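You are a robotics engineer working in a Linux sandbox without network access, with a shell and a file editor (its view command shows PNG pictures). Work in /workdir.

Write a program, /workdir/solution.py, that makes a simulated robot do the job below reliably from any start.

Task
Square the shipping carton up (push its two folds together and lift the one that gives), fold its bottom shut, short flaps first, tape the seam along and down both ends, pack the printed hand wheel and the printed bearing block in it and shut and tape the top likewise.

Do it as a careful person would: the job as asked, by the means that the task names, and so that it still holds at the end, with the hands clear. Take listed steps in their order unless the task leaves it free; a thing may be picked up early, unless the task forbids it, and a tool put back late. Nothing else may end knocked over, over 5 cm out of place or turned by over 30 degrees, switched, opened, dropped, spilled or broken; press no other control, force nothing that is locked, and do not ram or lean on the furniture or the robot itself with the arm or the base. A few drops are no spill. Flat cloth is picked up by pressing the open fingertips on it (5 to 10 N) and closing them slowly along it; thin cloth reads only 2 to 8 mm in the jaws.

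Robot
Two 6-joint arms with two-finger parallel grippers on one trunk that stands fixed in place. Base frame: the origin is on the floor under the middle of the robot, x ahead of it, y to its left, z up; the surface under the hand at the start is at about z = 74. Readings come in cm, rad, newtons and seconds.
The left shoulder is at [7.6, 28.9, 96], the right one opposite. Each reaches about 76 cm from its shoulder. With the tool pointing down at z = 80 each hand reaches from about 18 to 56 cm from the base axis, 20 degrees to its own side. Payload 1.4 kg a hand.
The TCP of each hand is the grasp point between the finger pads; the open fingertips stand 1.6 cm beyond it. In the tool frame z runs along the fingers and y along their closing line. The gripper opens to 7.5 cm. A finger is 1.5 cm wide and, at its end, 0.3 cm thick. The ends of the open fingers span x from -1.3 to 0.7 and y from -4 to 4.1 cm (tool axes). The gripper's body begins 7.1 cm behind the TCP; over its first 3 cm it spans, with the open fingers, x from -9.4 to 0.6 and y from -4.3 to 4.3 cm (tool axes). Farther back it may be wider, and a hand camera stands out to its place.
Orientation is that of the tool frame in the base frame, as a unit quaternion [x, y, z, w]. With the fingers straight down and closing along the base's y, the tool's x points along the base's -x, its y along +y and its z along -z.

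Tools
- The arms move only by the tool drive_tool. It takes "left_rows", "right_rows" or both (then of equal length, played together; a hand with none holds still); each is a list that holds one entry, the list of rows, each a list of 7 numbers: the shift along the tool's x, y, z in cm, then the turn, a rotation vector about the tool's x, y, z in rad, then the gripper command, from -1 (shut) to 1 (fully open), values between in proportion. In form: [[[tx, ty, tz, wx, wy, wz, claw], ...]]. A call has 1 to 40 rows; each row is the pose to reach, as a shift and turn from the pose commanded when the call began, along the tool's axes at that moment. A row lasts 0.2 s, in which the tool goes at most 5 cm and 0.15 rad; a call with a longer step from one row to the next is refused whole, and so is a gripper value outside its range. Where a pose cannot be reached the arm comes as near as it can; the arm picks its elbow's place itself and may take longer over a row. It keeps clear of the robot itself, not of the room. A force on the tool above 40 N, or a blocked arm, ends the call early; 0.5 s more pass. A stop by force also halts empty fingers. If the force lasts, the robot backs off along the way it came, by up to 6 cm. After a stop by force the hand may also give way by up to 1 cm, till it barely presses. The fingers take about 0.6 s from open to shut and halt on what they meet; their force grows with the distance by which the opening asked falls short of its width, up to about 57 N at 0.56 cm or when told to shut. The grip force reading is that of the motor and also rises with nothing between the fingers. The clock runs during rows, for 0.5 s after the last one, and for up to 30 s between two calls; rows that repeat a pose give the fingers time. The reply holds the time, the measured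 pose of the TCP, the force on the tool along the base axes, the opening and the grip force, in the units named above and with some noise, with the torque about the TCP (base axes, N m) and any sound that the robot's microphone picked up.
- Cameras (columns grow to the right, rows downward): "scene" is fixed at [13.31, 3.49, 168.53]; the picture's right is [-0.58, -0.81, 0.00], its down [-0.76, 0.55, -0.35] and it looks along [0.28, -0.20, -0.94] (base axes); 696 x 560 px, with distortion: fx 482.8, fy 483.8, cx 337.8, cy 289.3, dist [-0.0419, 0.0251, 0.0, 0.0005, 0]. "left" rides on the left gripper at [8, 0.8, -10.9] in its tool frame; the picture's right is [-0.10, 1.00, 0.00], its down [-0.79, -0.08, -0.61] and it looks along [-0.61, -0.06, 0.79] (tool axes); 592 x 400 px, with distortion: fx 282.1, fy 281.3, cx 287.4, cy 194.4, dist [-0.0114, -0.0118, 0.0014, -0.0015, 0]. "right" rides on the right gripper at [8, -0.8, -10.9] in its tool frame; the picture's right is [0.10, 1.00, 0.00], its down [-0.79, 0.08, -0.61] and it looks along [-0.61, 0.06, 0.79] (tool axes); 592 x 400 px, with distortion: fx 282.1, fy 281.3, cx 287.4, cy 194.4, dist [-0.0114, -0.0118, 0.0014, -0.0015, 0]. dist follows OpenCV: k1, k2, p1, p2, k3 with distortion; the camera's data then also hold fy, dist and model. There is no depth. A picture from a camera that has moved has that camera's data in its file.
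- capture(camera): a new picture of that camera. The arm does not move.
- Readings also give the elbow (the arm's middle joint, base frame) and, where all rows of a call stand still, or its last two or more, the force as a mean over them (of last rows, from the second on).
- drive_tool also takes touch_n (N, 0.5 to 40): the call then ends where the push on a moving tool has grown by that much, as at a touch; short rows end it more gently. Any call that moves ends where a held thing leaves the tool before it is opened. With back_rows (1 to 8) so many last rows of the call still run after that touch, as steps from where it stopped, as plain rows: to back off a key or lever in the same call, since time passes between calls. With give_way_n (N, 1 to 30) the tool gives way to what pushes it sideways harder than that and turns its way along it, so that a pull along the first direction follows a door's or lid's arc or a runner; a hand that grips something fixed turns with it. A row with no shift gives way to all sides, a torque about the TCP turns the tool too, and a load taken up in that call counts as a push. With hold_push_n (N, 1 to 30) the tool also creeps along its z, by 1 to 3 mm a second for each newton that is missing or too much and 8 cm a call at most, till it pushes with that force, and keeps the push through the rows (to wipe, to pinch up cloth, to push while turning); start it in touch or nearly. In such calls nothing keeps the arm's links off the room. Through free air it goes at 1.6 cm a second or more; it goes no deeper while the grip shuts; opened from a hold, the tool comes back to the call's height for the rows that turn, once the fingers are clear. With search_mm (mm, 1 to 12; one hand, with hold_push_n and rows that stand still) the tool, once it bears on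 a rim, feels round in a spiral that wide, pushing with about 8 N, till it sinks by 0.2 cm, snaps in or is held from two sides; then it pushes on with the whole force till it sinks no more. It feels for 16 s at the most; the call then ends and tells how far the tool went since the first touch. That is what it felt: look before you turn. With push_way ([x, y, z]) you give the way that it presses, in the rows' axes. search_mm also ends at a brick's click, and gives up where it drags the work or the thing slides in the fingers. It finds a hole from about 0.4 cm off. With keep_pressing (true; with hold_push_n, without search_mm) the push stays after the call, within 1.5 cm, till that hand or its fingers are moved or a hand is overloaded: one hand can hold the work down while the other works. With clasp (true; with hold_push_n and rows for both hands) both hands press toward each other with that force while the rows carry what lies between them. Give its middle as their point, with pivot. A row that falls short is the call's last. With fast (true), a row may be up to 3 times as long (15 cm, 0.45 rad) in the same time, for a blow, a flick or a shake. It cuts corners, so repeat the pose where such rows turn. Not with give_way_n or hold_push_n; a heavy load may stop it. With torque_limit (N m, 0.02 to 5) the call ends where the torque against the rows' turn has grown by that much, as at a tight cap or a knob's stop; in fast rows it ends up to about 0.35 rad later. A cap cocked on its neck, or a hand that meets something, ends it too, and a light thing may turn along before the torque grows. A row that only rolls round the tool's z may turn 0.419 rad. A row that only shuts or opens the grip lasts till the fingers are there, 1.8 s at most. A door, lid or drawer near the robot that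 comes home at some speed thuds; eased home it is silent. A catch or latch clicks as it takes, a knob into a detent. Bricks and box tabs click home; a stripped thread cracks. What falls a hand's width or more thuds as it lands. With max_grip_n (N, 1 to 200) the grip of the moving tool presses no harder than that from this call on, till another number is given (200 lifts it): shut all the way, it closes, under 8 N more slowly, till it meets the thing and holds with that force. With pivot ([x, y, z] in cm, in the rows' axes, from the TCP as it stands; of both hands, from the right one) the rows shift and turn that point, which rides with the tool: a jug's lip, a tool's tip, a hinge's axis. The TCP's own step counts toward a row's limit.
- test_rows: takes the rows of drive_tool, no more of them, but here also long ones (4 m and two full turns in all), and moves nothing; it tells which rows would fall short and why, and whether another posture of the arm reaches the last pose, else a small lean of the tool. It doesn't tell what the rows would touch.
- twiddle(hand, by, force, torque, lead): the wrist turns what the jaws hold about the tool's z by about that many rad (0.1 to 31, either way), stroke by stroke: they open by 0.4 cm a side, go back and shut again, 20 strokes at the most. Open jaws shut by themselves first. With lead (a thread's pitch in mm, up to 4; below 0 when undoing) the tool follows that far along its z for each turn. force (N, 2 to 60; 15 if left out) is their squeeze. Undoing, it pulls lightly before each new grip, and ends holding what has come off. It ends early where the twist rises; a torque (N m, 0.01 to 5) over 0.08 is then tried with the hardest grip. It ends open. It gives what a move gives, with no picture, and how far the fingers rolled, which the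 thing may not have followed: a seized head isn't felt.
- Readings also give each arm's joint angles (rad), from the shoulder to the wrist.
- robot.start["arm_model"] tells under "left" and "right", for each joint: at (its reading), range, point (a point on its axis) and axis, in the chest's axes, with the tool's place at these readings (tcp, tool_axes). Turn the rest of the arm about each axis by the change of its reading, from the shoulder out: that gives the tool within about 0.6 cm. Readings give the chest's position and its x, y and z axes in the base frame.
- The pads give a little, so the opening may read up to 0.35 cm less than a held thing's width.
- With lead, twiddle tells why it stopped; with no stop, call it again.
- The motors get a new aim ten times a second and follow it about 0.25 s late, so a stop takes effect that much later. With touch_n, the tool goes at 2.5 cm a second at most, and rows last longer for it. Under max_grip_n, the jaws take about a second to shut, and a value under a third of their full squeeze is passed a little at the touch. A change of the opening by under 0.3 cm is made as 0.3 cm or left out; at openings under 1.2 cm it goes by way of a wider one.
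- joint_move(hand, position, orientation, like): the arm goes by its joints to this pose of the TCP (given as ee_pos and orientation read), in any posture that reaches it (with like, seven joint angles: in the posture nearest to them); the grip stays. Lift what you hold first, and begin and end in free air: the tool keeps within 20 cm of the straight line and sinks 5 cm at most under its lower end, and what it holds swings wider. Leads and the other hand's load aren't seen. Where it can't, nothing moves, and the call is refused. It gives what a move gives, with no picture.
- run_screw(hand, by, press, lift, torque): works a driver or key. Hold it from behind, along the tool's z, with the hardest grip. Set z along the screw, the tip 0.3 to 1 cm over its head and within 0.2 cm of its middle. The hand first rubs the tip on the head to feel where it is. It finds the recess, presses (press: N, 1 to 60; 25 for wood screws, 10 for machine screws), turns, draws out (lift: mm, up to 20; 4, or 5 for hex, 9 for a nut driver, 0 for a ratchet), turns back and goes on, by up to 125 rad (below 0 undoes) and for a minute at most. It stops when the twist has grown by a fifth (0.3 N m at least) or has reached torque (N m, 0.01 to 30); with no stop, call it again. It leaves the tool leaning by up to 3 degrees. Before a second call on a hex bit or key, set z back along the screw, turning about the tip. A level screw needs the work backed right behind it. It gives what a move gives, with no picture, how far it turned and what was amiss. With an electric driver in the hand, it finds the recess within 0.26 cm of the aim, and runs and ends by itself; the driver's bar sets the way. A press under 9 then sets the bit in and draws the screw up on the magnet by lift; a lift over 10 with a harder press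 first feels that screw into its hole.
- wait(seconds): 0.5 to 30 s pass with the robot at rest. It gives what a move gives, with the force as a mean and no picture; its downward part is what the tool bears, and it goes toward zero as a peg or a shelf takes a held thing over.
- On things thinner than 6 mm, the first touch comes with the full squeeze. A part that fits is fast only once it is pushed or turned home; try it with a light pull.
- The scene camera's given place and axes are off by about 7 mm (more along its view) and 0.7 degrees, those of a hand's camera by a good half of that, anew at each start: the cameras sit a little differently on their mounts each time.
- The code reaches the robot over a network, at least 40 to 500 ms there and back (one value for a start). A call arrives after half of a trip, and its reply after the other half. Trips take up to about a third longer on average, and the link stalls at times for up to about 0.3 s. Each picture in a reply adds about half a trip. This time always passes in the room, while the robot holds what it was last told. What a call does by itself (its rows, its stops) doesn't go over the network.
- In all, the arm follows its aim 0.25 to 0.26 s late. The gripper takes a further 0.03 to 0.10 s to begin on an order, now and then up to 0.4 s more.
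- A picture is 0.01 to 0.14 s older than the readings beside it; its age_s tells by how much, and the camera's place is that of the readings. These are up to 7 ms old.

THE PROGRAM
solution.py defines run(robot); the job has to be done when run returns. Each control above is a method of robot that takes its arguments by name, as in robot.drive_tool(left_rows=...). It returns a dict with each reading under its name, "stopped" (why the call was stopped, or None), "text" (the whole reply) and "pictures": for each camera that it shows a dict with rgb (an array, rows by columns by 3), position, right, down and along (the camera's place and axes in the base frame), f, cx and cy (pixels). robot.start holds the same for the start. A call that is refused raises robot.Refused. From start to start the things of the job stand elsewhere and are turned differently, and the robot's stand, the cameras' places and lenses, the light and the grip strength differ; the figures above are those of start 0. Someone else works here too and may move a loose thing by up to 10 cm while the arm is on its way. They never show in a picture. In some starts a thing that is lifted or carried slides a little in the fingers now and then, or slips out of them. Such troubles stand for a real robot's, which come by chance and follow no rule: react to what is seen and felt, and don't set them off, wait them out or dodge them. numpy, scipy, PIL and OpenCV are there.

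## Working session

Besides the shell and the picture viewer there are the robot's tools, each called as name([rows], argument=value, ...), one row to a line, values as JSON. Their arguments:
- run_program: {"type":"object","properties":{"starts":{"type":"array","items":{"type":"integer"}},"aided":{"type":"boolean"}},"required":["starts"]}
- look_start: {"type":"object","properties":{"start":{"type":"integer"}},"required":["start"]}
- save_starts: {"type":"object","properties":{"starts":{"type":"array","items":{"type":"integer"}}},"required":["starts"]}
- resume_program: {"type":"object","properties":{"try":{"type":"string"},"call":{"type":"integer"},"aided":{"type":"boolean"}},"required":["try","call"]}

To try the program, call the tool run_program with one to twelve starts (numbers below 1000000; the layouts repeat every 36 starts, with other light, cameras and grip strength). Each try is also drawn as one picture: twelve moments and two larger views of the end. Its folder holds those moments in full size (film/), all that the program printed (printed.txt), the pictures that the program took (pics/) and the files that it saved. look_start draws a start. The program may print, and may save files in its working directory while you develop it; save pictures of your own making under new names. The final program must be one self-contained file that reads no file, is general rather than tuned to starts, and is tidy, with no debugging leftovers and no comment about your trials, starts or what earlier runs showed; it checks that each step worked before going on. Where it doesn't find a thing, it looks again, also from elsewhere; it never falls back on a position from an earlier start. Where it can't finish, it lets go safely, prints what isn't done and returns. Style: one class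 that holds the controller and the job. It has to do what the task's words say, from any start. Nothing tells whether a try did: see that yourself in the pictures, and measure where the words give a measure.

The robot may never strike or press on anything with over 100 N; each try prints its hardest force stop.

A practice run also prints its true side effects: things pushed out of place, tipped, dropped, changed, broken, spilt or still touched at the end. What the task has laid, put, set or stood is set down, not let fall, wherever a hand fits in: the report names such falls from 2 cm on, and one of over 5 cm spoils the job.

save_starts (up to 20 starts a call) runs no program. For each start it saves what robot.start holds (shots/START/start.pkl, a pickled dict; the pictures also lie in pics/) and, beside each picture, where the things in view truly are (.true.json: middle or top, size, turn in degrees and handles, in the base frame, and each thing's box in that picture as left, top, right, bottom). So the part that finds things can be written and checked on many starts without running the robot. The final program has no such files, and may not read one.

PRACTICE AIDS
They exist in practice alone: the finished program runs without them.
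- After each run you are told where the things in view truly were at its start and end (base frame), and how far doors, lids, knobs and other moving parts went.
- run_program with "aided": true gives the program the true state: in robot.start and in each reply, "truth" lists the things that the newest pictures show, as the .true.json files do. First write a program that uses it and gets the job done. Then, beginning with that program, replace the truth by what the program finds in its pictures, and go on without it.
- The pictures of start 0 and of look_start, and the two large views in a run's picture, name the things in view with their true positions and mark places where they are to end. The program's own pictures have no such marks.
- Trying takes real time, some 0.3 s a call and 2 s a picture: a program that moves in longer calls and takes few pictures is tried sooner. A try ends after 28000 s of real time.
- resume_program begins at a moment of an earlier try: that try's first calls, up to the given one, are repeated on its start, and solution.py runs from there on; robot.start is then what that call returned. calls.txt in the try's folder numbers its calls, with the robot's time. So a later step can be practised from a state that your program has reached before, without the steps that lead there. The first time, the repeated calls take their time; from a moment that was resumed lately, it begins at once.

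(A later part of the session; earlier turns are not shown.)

```bash
cd /workdir && cat src/4_steps.py
```

```text
    # ---------------------------------------------------------------- the wheel and the block

    def grasps(self, name, thing, most_tilt=50):
        """Poses from which to take a part, the most upright first."""
        found = []
        yaws = [(thing.yaw + flip + skew, abs(skew)) for flip in (0, 180) for skew in (0, -20, 20)]
        for (yaw, skew), pitch, roll, along in product(
                yaws if name == "block" else [(yaw, 0) for yaw in range(-150, 151, 15)],
                (0, 15, -15, 30, -30, 40, 48), (0, 12, -12), (0, -2.2) if name == "block" else (0,)):
            tilt = np.hypot(pitch, roll)
            if tilt <= most_tilt:
                place = thing.centre * V(1, 1, 0) + (TABLE + 0.9 + abs(roll) / 20) * Z
                place = place + along * heading(thing.yaw) * np.sign(cos(yaw - thing.yaw))
                R = Rz(yaw) @ Ry(-pitch) @ Rx(roll) @ DOWN
                place = place + (R[:, 2] * V(1, 1, 0)) * 0.8
                cost = abs(pitch) + 2 * abs(roll) + skew - 8 * along + (name == "wheel") * abs(yaw) / 30
                found.append((cost, (place - R @ TIP, R)))
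        return [pose for _, pose in sorted(found, key=lambda grasp: grasp[0])]

    def best_grasp(self, name, then, most_tilt=50):
        """The hand and the pose for taking a part, such that then(hand, grip) finds a way on; or None."""
        thing, best = self.things[name], (0, None)
        for pose, hand in product(self.grasps(name, thing, most_tilt), HANDS):
            if inverse(hand, pose)[1] > 0.02:
                ease = self.ease(hand, [pose, self.above(pose)], 7.5, (name, "arm"))
                if ease > best[0]:
                    ease = min(ease, then(hand, self.in_hand(thing, pose))[0])
                best = max(best, (ease, (hand, pose)), key=lambda option: option[0])
                if ease >= 0.7:
                    break
        return best[1]

    @staticmethod
    def in_hand(thing, pose):
        """A thing's middle and axes in the tool's axes."""
        return pose[1].T @ (thing.centre - pose[0]), pose[1].T @ Rz(thing.yaw)

    def placing(self, hand, name, grip, spot):
        """Ease and pose for setting a part down at a spot."""
        middle, axes = grip
        radial = azimuth(spot - SHOULDER * V(1, -SIDE[hand], 1)) - azimuth(axes[1]) + 90
        options = []
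        for off in (0, -25, 25, -50, 50):
            R = Rz(radial + off) @ axes.T
            down = (spot + 0.2 * Z - R @ middle, R)
            options.append((self.ease(hand, [down, self.above(down)], 7, (name, "arm")) - abs(off) / 500, down))
        return max(options, key=lambda option: option[0])

    @staticmethod
    def above(pose, height=6):
        return pose[0] + height * unit(Z - pose[1][:, 2]), pose[1]

    def pick(self, name, then, most_tilt=50):
        """Takes a part. Gives the hand and how it holds the part."""
        for _ in range(4):
            grasp = self.best_grasp(name, then, most_tilt)
            if grasp is None:
                raise Trouble("the " + name + " is out of reach")
            hand, pose = grasp
            self.give_room(hand)
            self.travel({hand: (*self.above(pose), 7.5)})
            planned = self.things[name]
            thing = self.things[name] = self.see_close(hand, name)
            turned = wrap(thing.yaw - planned.yaw, 180) if name == "block" else 0
            pose = (thing.centre + Rz(turned) @ (pose[0] - planned.centre), Rz(turned) @ pose[1])
            if np.linalg.norm(thing.centre - planned.centre) > 2.5 or abs(turned) > 20 or inverse(hand, pose)[1] < 0:
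                continue
            self.follow({hand: [self.above(pose, 4), pose]}, speed=1.5)
            held = self.grip(0, hand, force=25) > 0.6
            if held:
                del self.things[name]
                self.load[hand] = np.array([[*self.in_hand(thing, pose)[0], 1.2]])
                self.follow({hand: [self.above(pose)]})
                return hand, self.in_hand(thing, pose)
            self.follow({hand: [(*pose, 7.5), self.above(pose)]})
        raise Trouble("the " + name + " could not be gripped")

    def give_room(self, hand):
        """Takes the other arm out of this one's way."""
        other = OTHER[hand]
        if SIDE[other] * self.aim[other][0][1] < 35:
            self.travel({other: (V(30, 48 * SIDE[other], 97), Rz(35 * SIDE[other]) @ DOWN)})

    def store(self, name, keep_out, hands=("left",)):
        """Moves a part to a free place outside these boxes, near to these hands."""
        spots = np.array([(x, y, TABLE + SIZE[name][2] / 2) for x in np.arange(self.edge + 3.5, 62, 1)
                          for y in np.arange(self.side - 3.5, -35, -1) if x < self.foot - 4 or y > self.end + 6])
        room = np.min([box_distance(spots * V(1, 1, 0) + box[0] * Z, box) - SIZE[name][0] / 2
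                       for box in keep_out + [carton_box(self.carton)]], 0)
        for ball in np.vstack([thing_balls(other, thing) for other, thing in self.things.items() if other != name]):
            room = np.minimum(room, np.linalg.norm(spots - ball[:3], axis=1) - ball[3] - 5)
        far = sum(np.maximum(np.hypot(spots[:, 0] - 6, spots[:, 1] - 30 * SIDE[hand]) - 50, 0) for hand in hands)
        brink = np.maximum(5.5 - np.minimum(spots[:, 0] - self.edge, self.side - spots[:, 1]), 0)
        way = np.linalg.norm(spots - self.things[name].centre, axis=1)
        merit = np.minimum(room, 2) - 0.25 * (far + np.maximum(29 - spots[:, 0], 0)) - 0.3 * brink - 0.01 * way
        spot = spots[np.argmax(merit)]
        hand, grip = self.pick(name, lambda hand, grip: self.placing(hand, name, grip, spot))
        load, self.load[hand] = self.load[hand], None
        pose = self.placing(hand, name, grip, spot)[1]
        self.load[hand] = load
        self.travel({hand: self.above(pose)}, speed=3)
        self.follow({hand: [pose]}, speed=1.2)
        self.let_go(hand, name)
        self.things[name] = Thing(spot, azimuth(pose[1] @ grip[1][:, 0]))
        self.follow({hand: [self.above(pose)]}, hold=0)

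    def let_go(self, hand, name):
        if self.now[hand + "_width"] < 0.6:
            raise Trouble("the " + name + " slipped out")
        self.grip(min(self.now[hand + "_width"] + 1.6, 7.5), hand)
        self.load[hand] = None

    def clear_away(self, keep_out):
        """Moves the parts that lie in these boxes."""
        for name in sorted(set(PARTS) & set(self.things), key=lambda part: -self.things[part].centre[1]):
            balls = thing_balls(name, self.things[name])
            if min((box_distance(balls[:, :3] * V(1, 1, 0) + box[0] * Z, box) - balls[:, 3]).min() for box in keep_out) < 0:
                self.store(name, keep_out)

    def packing(self, hand, name, grip):
        """Ease and poses for setting a part on the carton's floor: the block along one long wall, the wheel along the other."""
        middle, axes = grip
        centre, along = self.carton.centre * V(1, 1, 0), heading(self.long_axis())
        aside = np.cross(Z, along) * (-1 if name == "block" else 1)
        options = []
        for pitch in (0, 8, 15, 20):
            R = leaning(along, pitch)
            tilted = Rot.from_rotvec(np.cross(aside, Z) * np.radians(11)).as_matrix() @ R
            height = TABLE + 2 * BOARD + 0.3 + np.abs((tilted @ axes)[2]) @ SIZE[name] / 2 - (tilted @ middle)[2]
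            place = centre + (0.19 * pitch - 0.2) * along
            poses = [(place + (TABLE + 22) * Z, leaning(along, pitch + 12)), (place + (TABLE + 13) * Z, R),
                     (place + aside * (3.2 if name == "block" else 2.2) + height * Z, tilted)]
            level = np.degrees(np.arccos(min((R @ axes)[2, 2], 1)))
            options.append((self.ease(hand, poses, 3.0, ("carton", "arm", name)) - pitch / 200 - level / 150, poses))
        return max(options, key=lambda option: option[0])

    def pack(self, name):
        def then(hand, grip):
            return self.packing(hand, name, grip)
        if not self.best_grasp(name, then, 33):
            centre, axes, half = carton_box(self.carton)
            self.store(name, [(centre, axes, half + 2)], HANDS)
        hand, grip = self.pick(name, then, 33)
        poses = then(hand, grip)[1]
        self.travel({hand: poses[0]}, speed=3)
        self.follow({hand: poses[1:]}, speed=1.2)
        self.let_go(hand, name)
        self.follow({hand: poses[1::-1]}, hold=0)

    # ---------------------------------------------------------------- the flat carton

    def plan_stands(self):
        """Chooses where the carton stands to be taped, bottom up and top up: a place and a yaw for each."""
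        found, things, self.things = self.carton, self.things, {}
        self.load["right"] = self.gun_load(GUN_HOLD, GUN_GRIP)
        least = min(max(self.gun_pose(self.gun_home, DOWN)[0][1] + 29, -15), self.side - 12)
        for top in (False, True):
            def stand(x, y, yaw):
                self.carton = resting((x, y), Rz(yaw) @ (np.eye(3) if top else BOTTOM_UP), 90, (90, 90, 90 * top, 0))
            options, best = [], (-99, None)
            for x, y, yaw in product(max(self.edge + 11.5, 39) + np.arange(0, 7, 1.5),
                                     np.arange(least, min(6, self.side - 11), 2), range(-40, -10, 3)):
                stand(x, y, yaw)
                q, reach = self.gun_joints(FAR_WAY + NEAR_WAY)
                room = self.clearance("right", q, 2.2, ("carton", "arm")).min()
                options.append((min(room, 12 * reach - 1, 2) - (0.01 if top else 0.1) * y + 0.02 * yaw - 0.05 * x, x, y, yaw))
            for merit, x, y, yaw in sorted(options, reverse=True):
                if merit > best[0]:
                    stand(x, y, yaw)
                    ease = min(self.flap_press()[0], self.anchor_press()[0])
                    stand(x, y, yaw - 5)
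                    ease = min(ease, self.fold_way("left", True)[0] + 0.5) if merit + 2 * ease - 2 > best[0] else ease
                    best = max(best, (merit + 2 * ease - 2, (V(x, y, 0), yaw)), key=lambda option: option[0])
            self.stands[top] = best[1]
        self.carton, self.things, self.load["right"] = found, things, None

    def work_room(self):
        return [(self.stands[False][0] + TABLE * Z, Rz(yaw), V(12, 10.5, 9)) for yaw in (0, 45, 90, 135)]

    def flat_way(self):
        """Places and yaws through which the flat carton slides to where it can be squared."""
        gun = thing_balls("gun", self.things["gun"])
        start, yaw = self.carton.centre, azimuth(self.carton.axes[:, 2])
        x = min(max(42, self.edge + 13), self.foot - 14)
        y = min(max((gun[:, 1] + gun[:, 3]).max() + 25.5, -26), self.side - 21)
        if abs(yaw) < 7 and -2 < start[0] - x < 5 and -1 < start[1] - y < 6:
            return [(start, yaw)]
        end, best = V(x, y, start[2]), (-99, None)
        for bulge in product((0, -3, -6, -9), (0, 3, 6)):
            way = [(start + f * (end - start) + sin(180 * f) * V(*bulge, 0), (1 - f) * yaw) for f in np.linspace(0, 1, 9)]
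            room = 2.0
            for place, turn in way[1:-1]:
                box = (place + 2.5 * Z, Rz(turn), V(12.4, 18.3, 3))
                room = min(room, (box_distance(gun[:, :3], box) - gun[:, 3]).min(), place[0] - self.edge - 9,
                           self.foot - place[0] - np.abs(box[1][0]) @ box[2])
            best = max(best, (room - 0.1 * np.linalg.norm(bulge), way), key=lambda option: option[0])
        return best[1]

    def make_room(self):
        way = self.flat_way()
        boxes = [(place, Rz(yaw), V(13.4, 19.3, 3)) for place, yaw in way[1:]]
        fold = (way[-1][0] + Rz(way[-1][1]) @ V(0, 21.5, 0), Rz(way[-1][1]), V(4, 4, 3))
        self.clear_away(boxes + [fold] + self.work_room())

    def slide(self):
        """Presses on the flat carton with both hands and slides it into place."""
        way = self.flat_way()
        if len(way) == 1:
            return
        yaw = way[0][1]
        spot = heading(90 - np.clip(yaw / 2, -45, 45)) * (12 if abs(yaw) > 45 else 15)

        def presses(hand, back, tilt):
            stops = [(way[0], 4, 0), (way[0], 0.5, 0), *[(stop, -0.4, 4) for stop in way], (way[-1], 4, 0)]
            poses = []
            for (place, turn), height, force in stops:
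                tip = (place + Rz(turn) @ (SIDE[hand] * spot - back * X)) * V(1, 1, 0)
                R = leaning(unit(tip - V(6, 30 * SIDE[hand], 0)), tilt)
                poses.append((*touching(hand, tip + (TABLE + 0.9 + height) * Z, R, -force * Z), 0))
            return poses
        ways = {hand: max([(self.ease(hand, presses(hand, back, tilt), 0) - back / 30 - tilt / 300, presses(hand, back, tilt))
                           for back, tilt in product((0, 4) if abs(yaw) < 45 else (0,), (15, 28, 40))],
                          key=lambda option: option[0])[1] for hand in HANDS}
        self.travel({hand: ways[hand][0] for hand in HANDS})
        if self.moved():
            return self.slide()
        self.follow({hand: ways[hand][1:] for hand in HANDS}, speed=1.2)
        self.carton = resting(way[-1][0], LYING, self.carton.shear, self.carton.flaps)
        self.see_carton()

    def fold_grip(self, hand, tilt=35):
        """The tool's axes for pushing on a fold of the lying carton."""
        return Rz(azimuth(self.carton.axes[:, 2])) @ Rx(-SIDE[hand] * tilt) @ Ry(-15) @ DOWN

    def at_fold(self, hand, place, force=(0, 0, 0), tilt=35):
        """The command that puts the shut fingertips at a place beside the lying carton."""
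        return (*touching(hand, place, self.fold_grip(hand, tilt), force), 0)

    def set_on_table(self, places):
        """Sets the fingertips on the table at these places. Gives the places at which the hands feel it."""
        self.travel({hand: self.at_fold(hand, places[hand] + 4.5 * Z) for hand in places})
        if self.moved():
            raise Trouble("the carton was moved")
        self.follow({hand: [self.at_fold(hand, places[hand] + up * Z) for up in (1, -0.5)] for hand in places}, speed=0.8)
        return {hand: places[hand] + Z * (self.tip(hand)[2] - TABLE) for hand in places}

    def open_up(self):
        height = 0.7
        for _ in range(7):
            height += 0.17 if self.open_flat(height) == "stiff" else -0.25
            self.see_carton()
            if self.carton.shear > 30:
                return
        raise Trouble("the carton does not open")

    def open_flat(self, height):
        """Pushes the two folds together, lifts the right one and carries it over the top."""
        left, middle = self.carton.axes[:, 0], self.carton.centre * V(1, 1, 0) + TABLE * Z
        felt = self.set_on_table({hand: middle + SIDE[hand] * (LONG + SHORT + 2) * left for hand in HANDS})
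        corner, fold = felt["left"] - 2.2 * left, felt["right"] + height * Z
        self.follow({"left": [self.at_fold("left", place) for place in (felt["left"] + 0.15 * Z, corner + 0.15 * Z, corner)],
                     "right": [self.at_fold("right", fold + way * left) for way in (0, 0.3, 0.6)]}, speed=0.7)
        fold[2] += np.clip(fold[2] - self.tip("right")[2], -0.4, 0.4)
        self.follow({"right": [self.at_fold("right", fold + way * left) for way in (0.9, 3.3)]}, speed=0.6)
        fold += left * ((self.tip("right") - fold) @ left)

        def arc(angle, force, out=0):
            place = fold + 2 * SHORT * left + (2 * SHORT + out) * (Z * sin(angle) - left * cos(angle))
            return self.at_fold("right", place, force * unit(corner - place))
        self.follow({"right": [arc(0, 5), arc(7, 8), arc(10, 14), arc(10, 16), arc(20, 15), arc(32, 12)]}, speed=0.5, hold=2)
        stiff = (self.tip("right") - fold) @ left < 2
        if stiff:
            ways = {"right": [arc(20, 8), arc(3, 3), arc(2, 0, 2), arc(15, 0, 3)]}
        else:
            self.follow({"right": [arc(45, 6), arc(65, 2), arc(85, 2, -0.8), arc(107, 2, -1.2)],
                         "left": [self.at_fold("left", corner, tilt=tilt) for tilt in (35, 40, 48, 52)]}, speed=1)
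            self.wait(25)
            ways = {"right": [arc(85, 0, -0.8), arc(65, 0), arc(52, 0), arc(47, 0, 4)]}
            self.carton = resting(corner - left * (LONG + 4.4), self.carton.axes, 55, self.carton.flaps)
        self.follow(ways, speed=1, hold=0)
        self.follow({"left": [self.shifted("left", 3 * left + 4 * Z)]}, hold=0)
        return "stiff" if stiff else "gave"

    def stand_up(self):
        """Takes the lying carton by the uppermost flap of its near end and stands it on its far end."""
        carton, options = self.carton, []
        taped = carton.axes[0, 2] < 0
        away = carton.axes[:, 2] * (-1 if taped else 1)
        if taped:
            end, deep, tall, back = self.pack_place(), 2 * LONG, 2 * WALL - 0.4, 0
        else:
            end, deep, tall, back = self.square_place(), 2 * SHORT * sin(carton.shear), FLAP + 2 * WALL, 2
        yaw = azimuth(away)
        for hand, aside, steep, flat in product(HANDS[::-1], (0,) if taped else (3, 0), (80, 74), (14, 22, 30)):
            def hold(hinge, pitch, turn, width=0.0, out=0):
                R = Rz(turn) @ Ry(min(pitch, steep)) @ frame(X, SIDE[hand] * Y)
                return hinge - (5.1 + out) * R[:, 2], R, width
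            first = carton.centre + Rz(yaw) @ V(0.4 * taped - WALL, SIDE[hand] * aside - back, deep / 2)
            last = end + V(deep / 2, SIDE[hand] * aside - back, TABLE + tall)
            way = [hold(first - 5 * away + Z, flat + 4, yaw, 5.6), hold(first, flat, yaw, 5.6)]
            for share, tipped, pitch in ((0.1, 14, flat + 8), (0.35, 32, flat + 22), (0.55, 48, 52), (0.75, 70, 72),
                                         (0.87, 81, 76), (1, 90, 78), (1, 90, 80)):
                height = TABLE + 0.1 + deep * cos(tipped) + tall * sin(tipped)
                way.append(hold((first + share * (last - first)) * V(1, 1, 0) + height * Z, pitch, yaw * (1 - share)))
            way += [hold(last, 76, 0, 4.5, 3), hold(last, 66, 0, 4.5, 5.5)]
            options.append((self.ease(hand, way, 4.5) - flat / 200, hand, way))
        _, hand, way = max(options, key=lambda option: option[0])
        self.give_room(hand)
        self.travel({hand: way[0]})
        if self.moved():
            return self.stand_up()
        self.follow({hand: way[1:2]})
        self.pinch(hand)
        self.follow({hand: way[2:-2]}, speed=1.2, turn=0.08)
        self.grip(4.5, hand)
        self.follow({hand: way[-2:]}, speed=1.5, hold=0)
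        self.carton = resting(end, Ry(90) @ Rz(-yaw) @ carton.axes, carton.shear, carton.flaps)
        self.see_carton()

    def pinch(self, *hands):
        if self.grip(0, *hands, force=30) < 0.12:
            self.grip(5, *hands)
            self.follow({hand: [self.above(self.aim[hand])] for hand in hands}, hold=0)
            raise Trouble("the fingers missed the flap")

    # ---------------------------------------------------------------- the standing carton

    def long_axis(self, near=0):
        return near + wrap(azimuth(self.carton.axes[:, 0]) - near, 180)

    def rim(self):
        """The middle of the carton's upper end, level with the hinges of the long flaps."""
        return self.carton.centre + WALL * Z

    def top_is_up(self):
        return self.carton.axes[2, 2] > 0.5

    def set_flaps(self, long, angle):
        flaps = self.carton.flaps.copy()
        flaps[2 * self.top_is_up() + long] = angle
        self.carton = self.carton._replace(flaps=flaps)

    def bring(self, place, yaw):
        for _ in range(4):
            if abs(wrap(yaw - self.long_axis(), 180)) < 4.5 and np.linalg.norm((place - self.rim())[:2]) < 1.8:
                return
            self.turn(place, yaw)

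    def turn(self, place, yaw):
        """Takes the standing carton by a long flap and sets it at this place, with its long axis along this yaw."""
        start, options = self.rim(), []
        shift = (place - start) * V(1, 1, 0)
        least = wrap(yaw - self.long_axis(), 180)
        for twist, hand, wall, lean, tilt in product([least] + [least - np.sign(least) * 180] * int(abs(least) > 50),
                                                     HANDS[::-1], (1, -1), (1, -1), (25, 12, 38)):
            along = heading(self.long_axis())
            R = leaning(lean * along, tilt)
            spot = wall * SHORT * np.cross(Z, along) - 2 * lean * along + 6.2 * Z
            way = [(start + spot + 4.5 * Z - 2 * lean * along, R, 4.9), (start + spot, R, 4.9)]
            way += [(start + f * shift + Rz(f * twist) @ spot + min(1, 8 * f, 8 - 8 * f) * Z, Rz(f * twist) @ R, 0)
                    for f in np.linspace(0.1, 1, 10)]
            way.append((way[-1][0] + 4.2 * Z - Rz(twist) @ along * 2 * lean, way[-1][1], 4.9))
            options.append((self.ease(hand, way, 4.9) - abs(twist) / 1000 - abs(tilt - 25) / 200, hand, way, twist))
        _, hand, way, twist = max(options, key=lambda option: option[0])
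        self.give_room(hand)
        self.travel({hand: way[0]})
        if self.moved():
            return self.turn(place, yaw)
        self.follow({hand: way[1:2]}, speed=1.5)
        self.pinch(hand)
        self.follow({hand: way[2:-1]}, speed=1.5, turn=0.1, hold=2)
        self.grip(4.9, hand)
        self.follow({hand: way[-1:]}, speed=1.5, hold=0)
        self.carton = self.carton._replace(centre=self.carton.centre + shift, axes=Rz(twist) @ self.carton.axes)
        self.see_carton()

    def square(self):
        for _ in range(4):
            self.twist()
            if abs(self.carton.shear - 90) < 6:
                return
        raise Trouble("the carton does not stay square")

    def twist(self):
        """Both hands take the short flaps, bend the walls past square for a time, and tuck the flaps in at square."""
        start, yaw, shear = self.rim(), self.long_axis(90), self.carton.shear
        shift = (self.square_place() - start) * V(1, 1, 0)
        over = 140 if shear < 95 else 70
        stops = [(0, shear, 4.5, 6), (0, shear, 0, 6), *[(f, shear + f * (over - shear), 0.5, 0) for f in np.linspace(0, 1, 6)],
                 (1, (over + 92) / 2, 0.5, 0), (1, 92, 0, 0)]
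        tucks = [(0, 5, 0, 0), (15, 5.3, 0, 8), (30, 5.3, 5, 13), (45, 5, 12, 17), (60, 4.6, 18, 19), (80, 4.3, 22, 21),
                 (100, 4, 22, 22), (70, 4.4, 20, 5), (40, 5.3, 12, 0), (10, 9.5, 5, 0)]

        def grips(hand, tilt):
            poses = []
            for share, angle, lift, width in stops:
                turn = yaw + share * (90 - yaw) - 0.6 * max(angle - 92, 0)
                wall = heading(turn + angle - 180)
                place = start + share * shift + SIDE[hand] * LONG * heading(turn) + (5.8 + lift) * Z - (1 + lift / 2.5) * wall
                poses.append((place, leaning(wall, tilt), width))
            for angle, radius, bend, moment in tucks:
                inward = -SIDE[hand] * Y
                place = start + shift - LONG * inward - 0.4 * Z + radius * (inward * sin(angle) + Z * cos(angle))
                R = Rx(-SIDE[hand] * bend) @ leaning(X, np.interp(angle, (20, 70), (tilt, 10)))
                force = (inward * cos(angle) - Z * sin(angle)) * moment / radius
                poses.append((*touching(hand, place, R, force, V(0, SIDE[hand] * 1.7, 1.6)), 3.2))
            return poses
        ways = {hand: max((grips(hand, tilt) for tilt in (20, 10, 30, 40)), key=lambda poses: self.ease(hand, poses, 4.5))
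                for hand in HANDS}
        self.travel({hand: ways[hand][0] for hand in HANDS})
        if self.moved():
            return self.twist()
        self.follow({hand: ways[hand][1:2] for hand in HANDS}, speed=1.5)
        self.pinch(*HANDS)
        self.follow({hand: ways[hand][2:8] for hand in HANDS}, speed=1.2, turn=0.1)
        for _ in range(2):
            self.wait(29 if shear < 70 else 8)
        self.follow({hand: ways[hand][8:10] for hand in HANDS}, speed=1.2, turn=0.1, hold=2)
        self.grip(3.2, *HANDS)
        self.follow({hand: ways[hand][10:] for hand in HANDS}, speed=1, hold=0)
        self.carton = resting(start + shift, Rz(90) @ BOTTOM_UP, 90, (50, 0, 0, 0))
        self.see_carton()

    def fold_way(self, hand, long):
        """Ease, and poses in and out, for one hand to fold the flap on its side."""
        inward = -SIDE[hand] * heading(self.long_axis(0) + 90 if long else self.long_axis(90))
        hinge = self.rim() - inward * SHORT if long else self.rim() - inward * LONG - 0.4 * Z

        def stop(skew, angle, radius, tilt, moment, gap=0.6):
            normal = inward * cos(angle) - Z * sin(angle)
            place = hinge + radius * (inward * sin(angle) + Z * cos(angle)) - gap * normal
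            return (*touching(hand, place, Ry(-skew) @ leaning(inward, tilt), normal * moment / radius), 1.5)
        if long:
            stops = [(0, 5.8, 52, 0, 4), (0, 5.8, 52, 0, 1), (10, 5.8, 52, 8), (25, 5.6, 52, 16), (45, 5.2, 52, 24),
                     (60, 5, 52, 26), (75, 4.8, 52, 27), (90, 4.6, 52, 29)]
            back = [(75, 4.8, 52, 16), (60, 5, 52, 8), (40, 5.3, 52, 0), (20, 5.5, 52, 0, 3)]
        else:
            stops = [(0, 5.8, 50, 0, 4), (0, 5.8, 50, 0, 1), (10, 5.8, 50, 6), (25, 5.8, 50, 12), (45, 5.6, 45, 18),
                     (60, 5.3, 40, 19), (75, 5, 35, 20), (90, 4.5, 32, 21), (105, 4.2, 30, 22), (120, 4, 27, 22),
                     (135, 4, 25, 24), (145, 4, 23, 24)]
            back = [(135, 4, 25, 8), (110, 4.3, 28, 4), (90, 4.5, 32, 0), (60, 5, 40, 0), (30, 5.5, 45, 0, 3)]
        options = []
        for skew in range(0, 41, 8):
            way_in, way_out = [stop(skew, *s) for s in stops], [stop(skew, *s) for s in back]
            options.append((self.ease(hand, way_in + way_out, 1.5) - skew / 200, way_in, way_out))
        return max(options, key=lambda option: option[0])

    def fold(self, long):
        """Both hands fold a pair of flaps in from the sides, so that the pushes cancel."""
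        ways = {hand: self.fold_way(hand, long) for hand in HANDS}
        self.travel({hand: ways[hand][1][0] for hand in HANDS})
        if self.moved():
            return self.fold(long)
        self.follow({hand: ways[hand][1][1:] for hand in HANDS}, speed=1)
        self.wait(25 if long else 4)
        self.follow({hand: ways[hand][2] for hand in HANDS}, speed=1.2, hold=0)
        self.set_flaps(long, 53 if long else 90)
        self.see_carton()

    def tip_over(self):
        """Clasps the long walls at their near upper corners, with the pads of the outer fingers, and lays the carton
        on its far wall."""
        carton, yaw = self.carton, self.long_axis()
        end = V(np.clip(self.edge + 17, 44, self.foot - 12), carton.centre[1], 0)
        corner = carton.axes.T @ (Rz(yaw) @ V(2.1 - LONG, 0, WALL - 1.9))
        stops = [(0, 3, 0, 3), (0, 1, 0, 0), (0, 0, 5, 0), *[(f, 0, 5, sin(180 * f) / 2) for f in np.linspace(0.1, 1, 10)],
                 (1, 0, 5, -1.3), (1, 1, 0, -1), (1, 3, 0, 3)]

        def tipped(share):
            axes = Rz(yaw * (1 - share)) @ Ry(90 * share) @ Rz(-yaw) @ carton.axes
            return resting(carton.centre + share * (end - carton.centre), axes, 90, carton.flaps)

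        def clasps(hand, pitches):
            poses = []
            for share, gap, force, lift in stops:
                now, way = tipped(share), yaw * (1 - share)
                outward = SIDE[hand] * heading(90 + way)
                R = Rz(way) @ Ry(-np.interp(share, (0, 1), pitches)) @ Rx(-SIDE[hand] * 33) @ DOWN
                place = now.centre + now.axes @ corner + outward * (SHORT + BOARD / 2 + gap) + lift * Z
                poses.append((*touching(hand, place, R, -force * outward, V(0, SIDE[hand] * 3.75, 1.6)), 7.5))
            return poses
        ways = {hand: max((clasps(hand, pitches) for pitches in product((30, 15, 45), (10, 25, 35))),
                          key=lambda poses: self.ease(hand, poses, 7.5)) for hand in HANDS}
        self.travel({hand: ways[hand][0] for hand in HANDS})
        if self.moved():
            return self.tip_over()
        self.follow({hand: ways[hand][1:3] for hand in HANDS}, speed=0.8)
        self.follow({hand: ways[hand][3:-2] for hand in HANDS}, speed=1)
        self.follow({hand: ways[hand][-2:] for hand in HANDS}, speed=0.8, hold=0)
        self.carton = tipped(1)
        self.see_carton()

    def square_place(self):
        return np.minimum(self.stands[False][0], V(45, 99, 0))

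    def pack_place(self):
        nearest = min([self.things[name].centre[1] for name in PARTS if name in self.things], default=99)
        return V(np.clip(self.edge + 10.5, 39.5, 45), np.clip(nearest - 17, self.stands[False][0][1] - 3, -5), 0)
```

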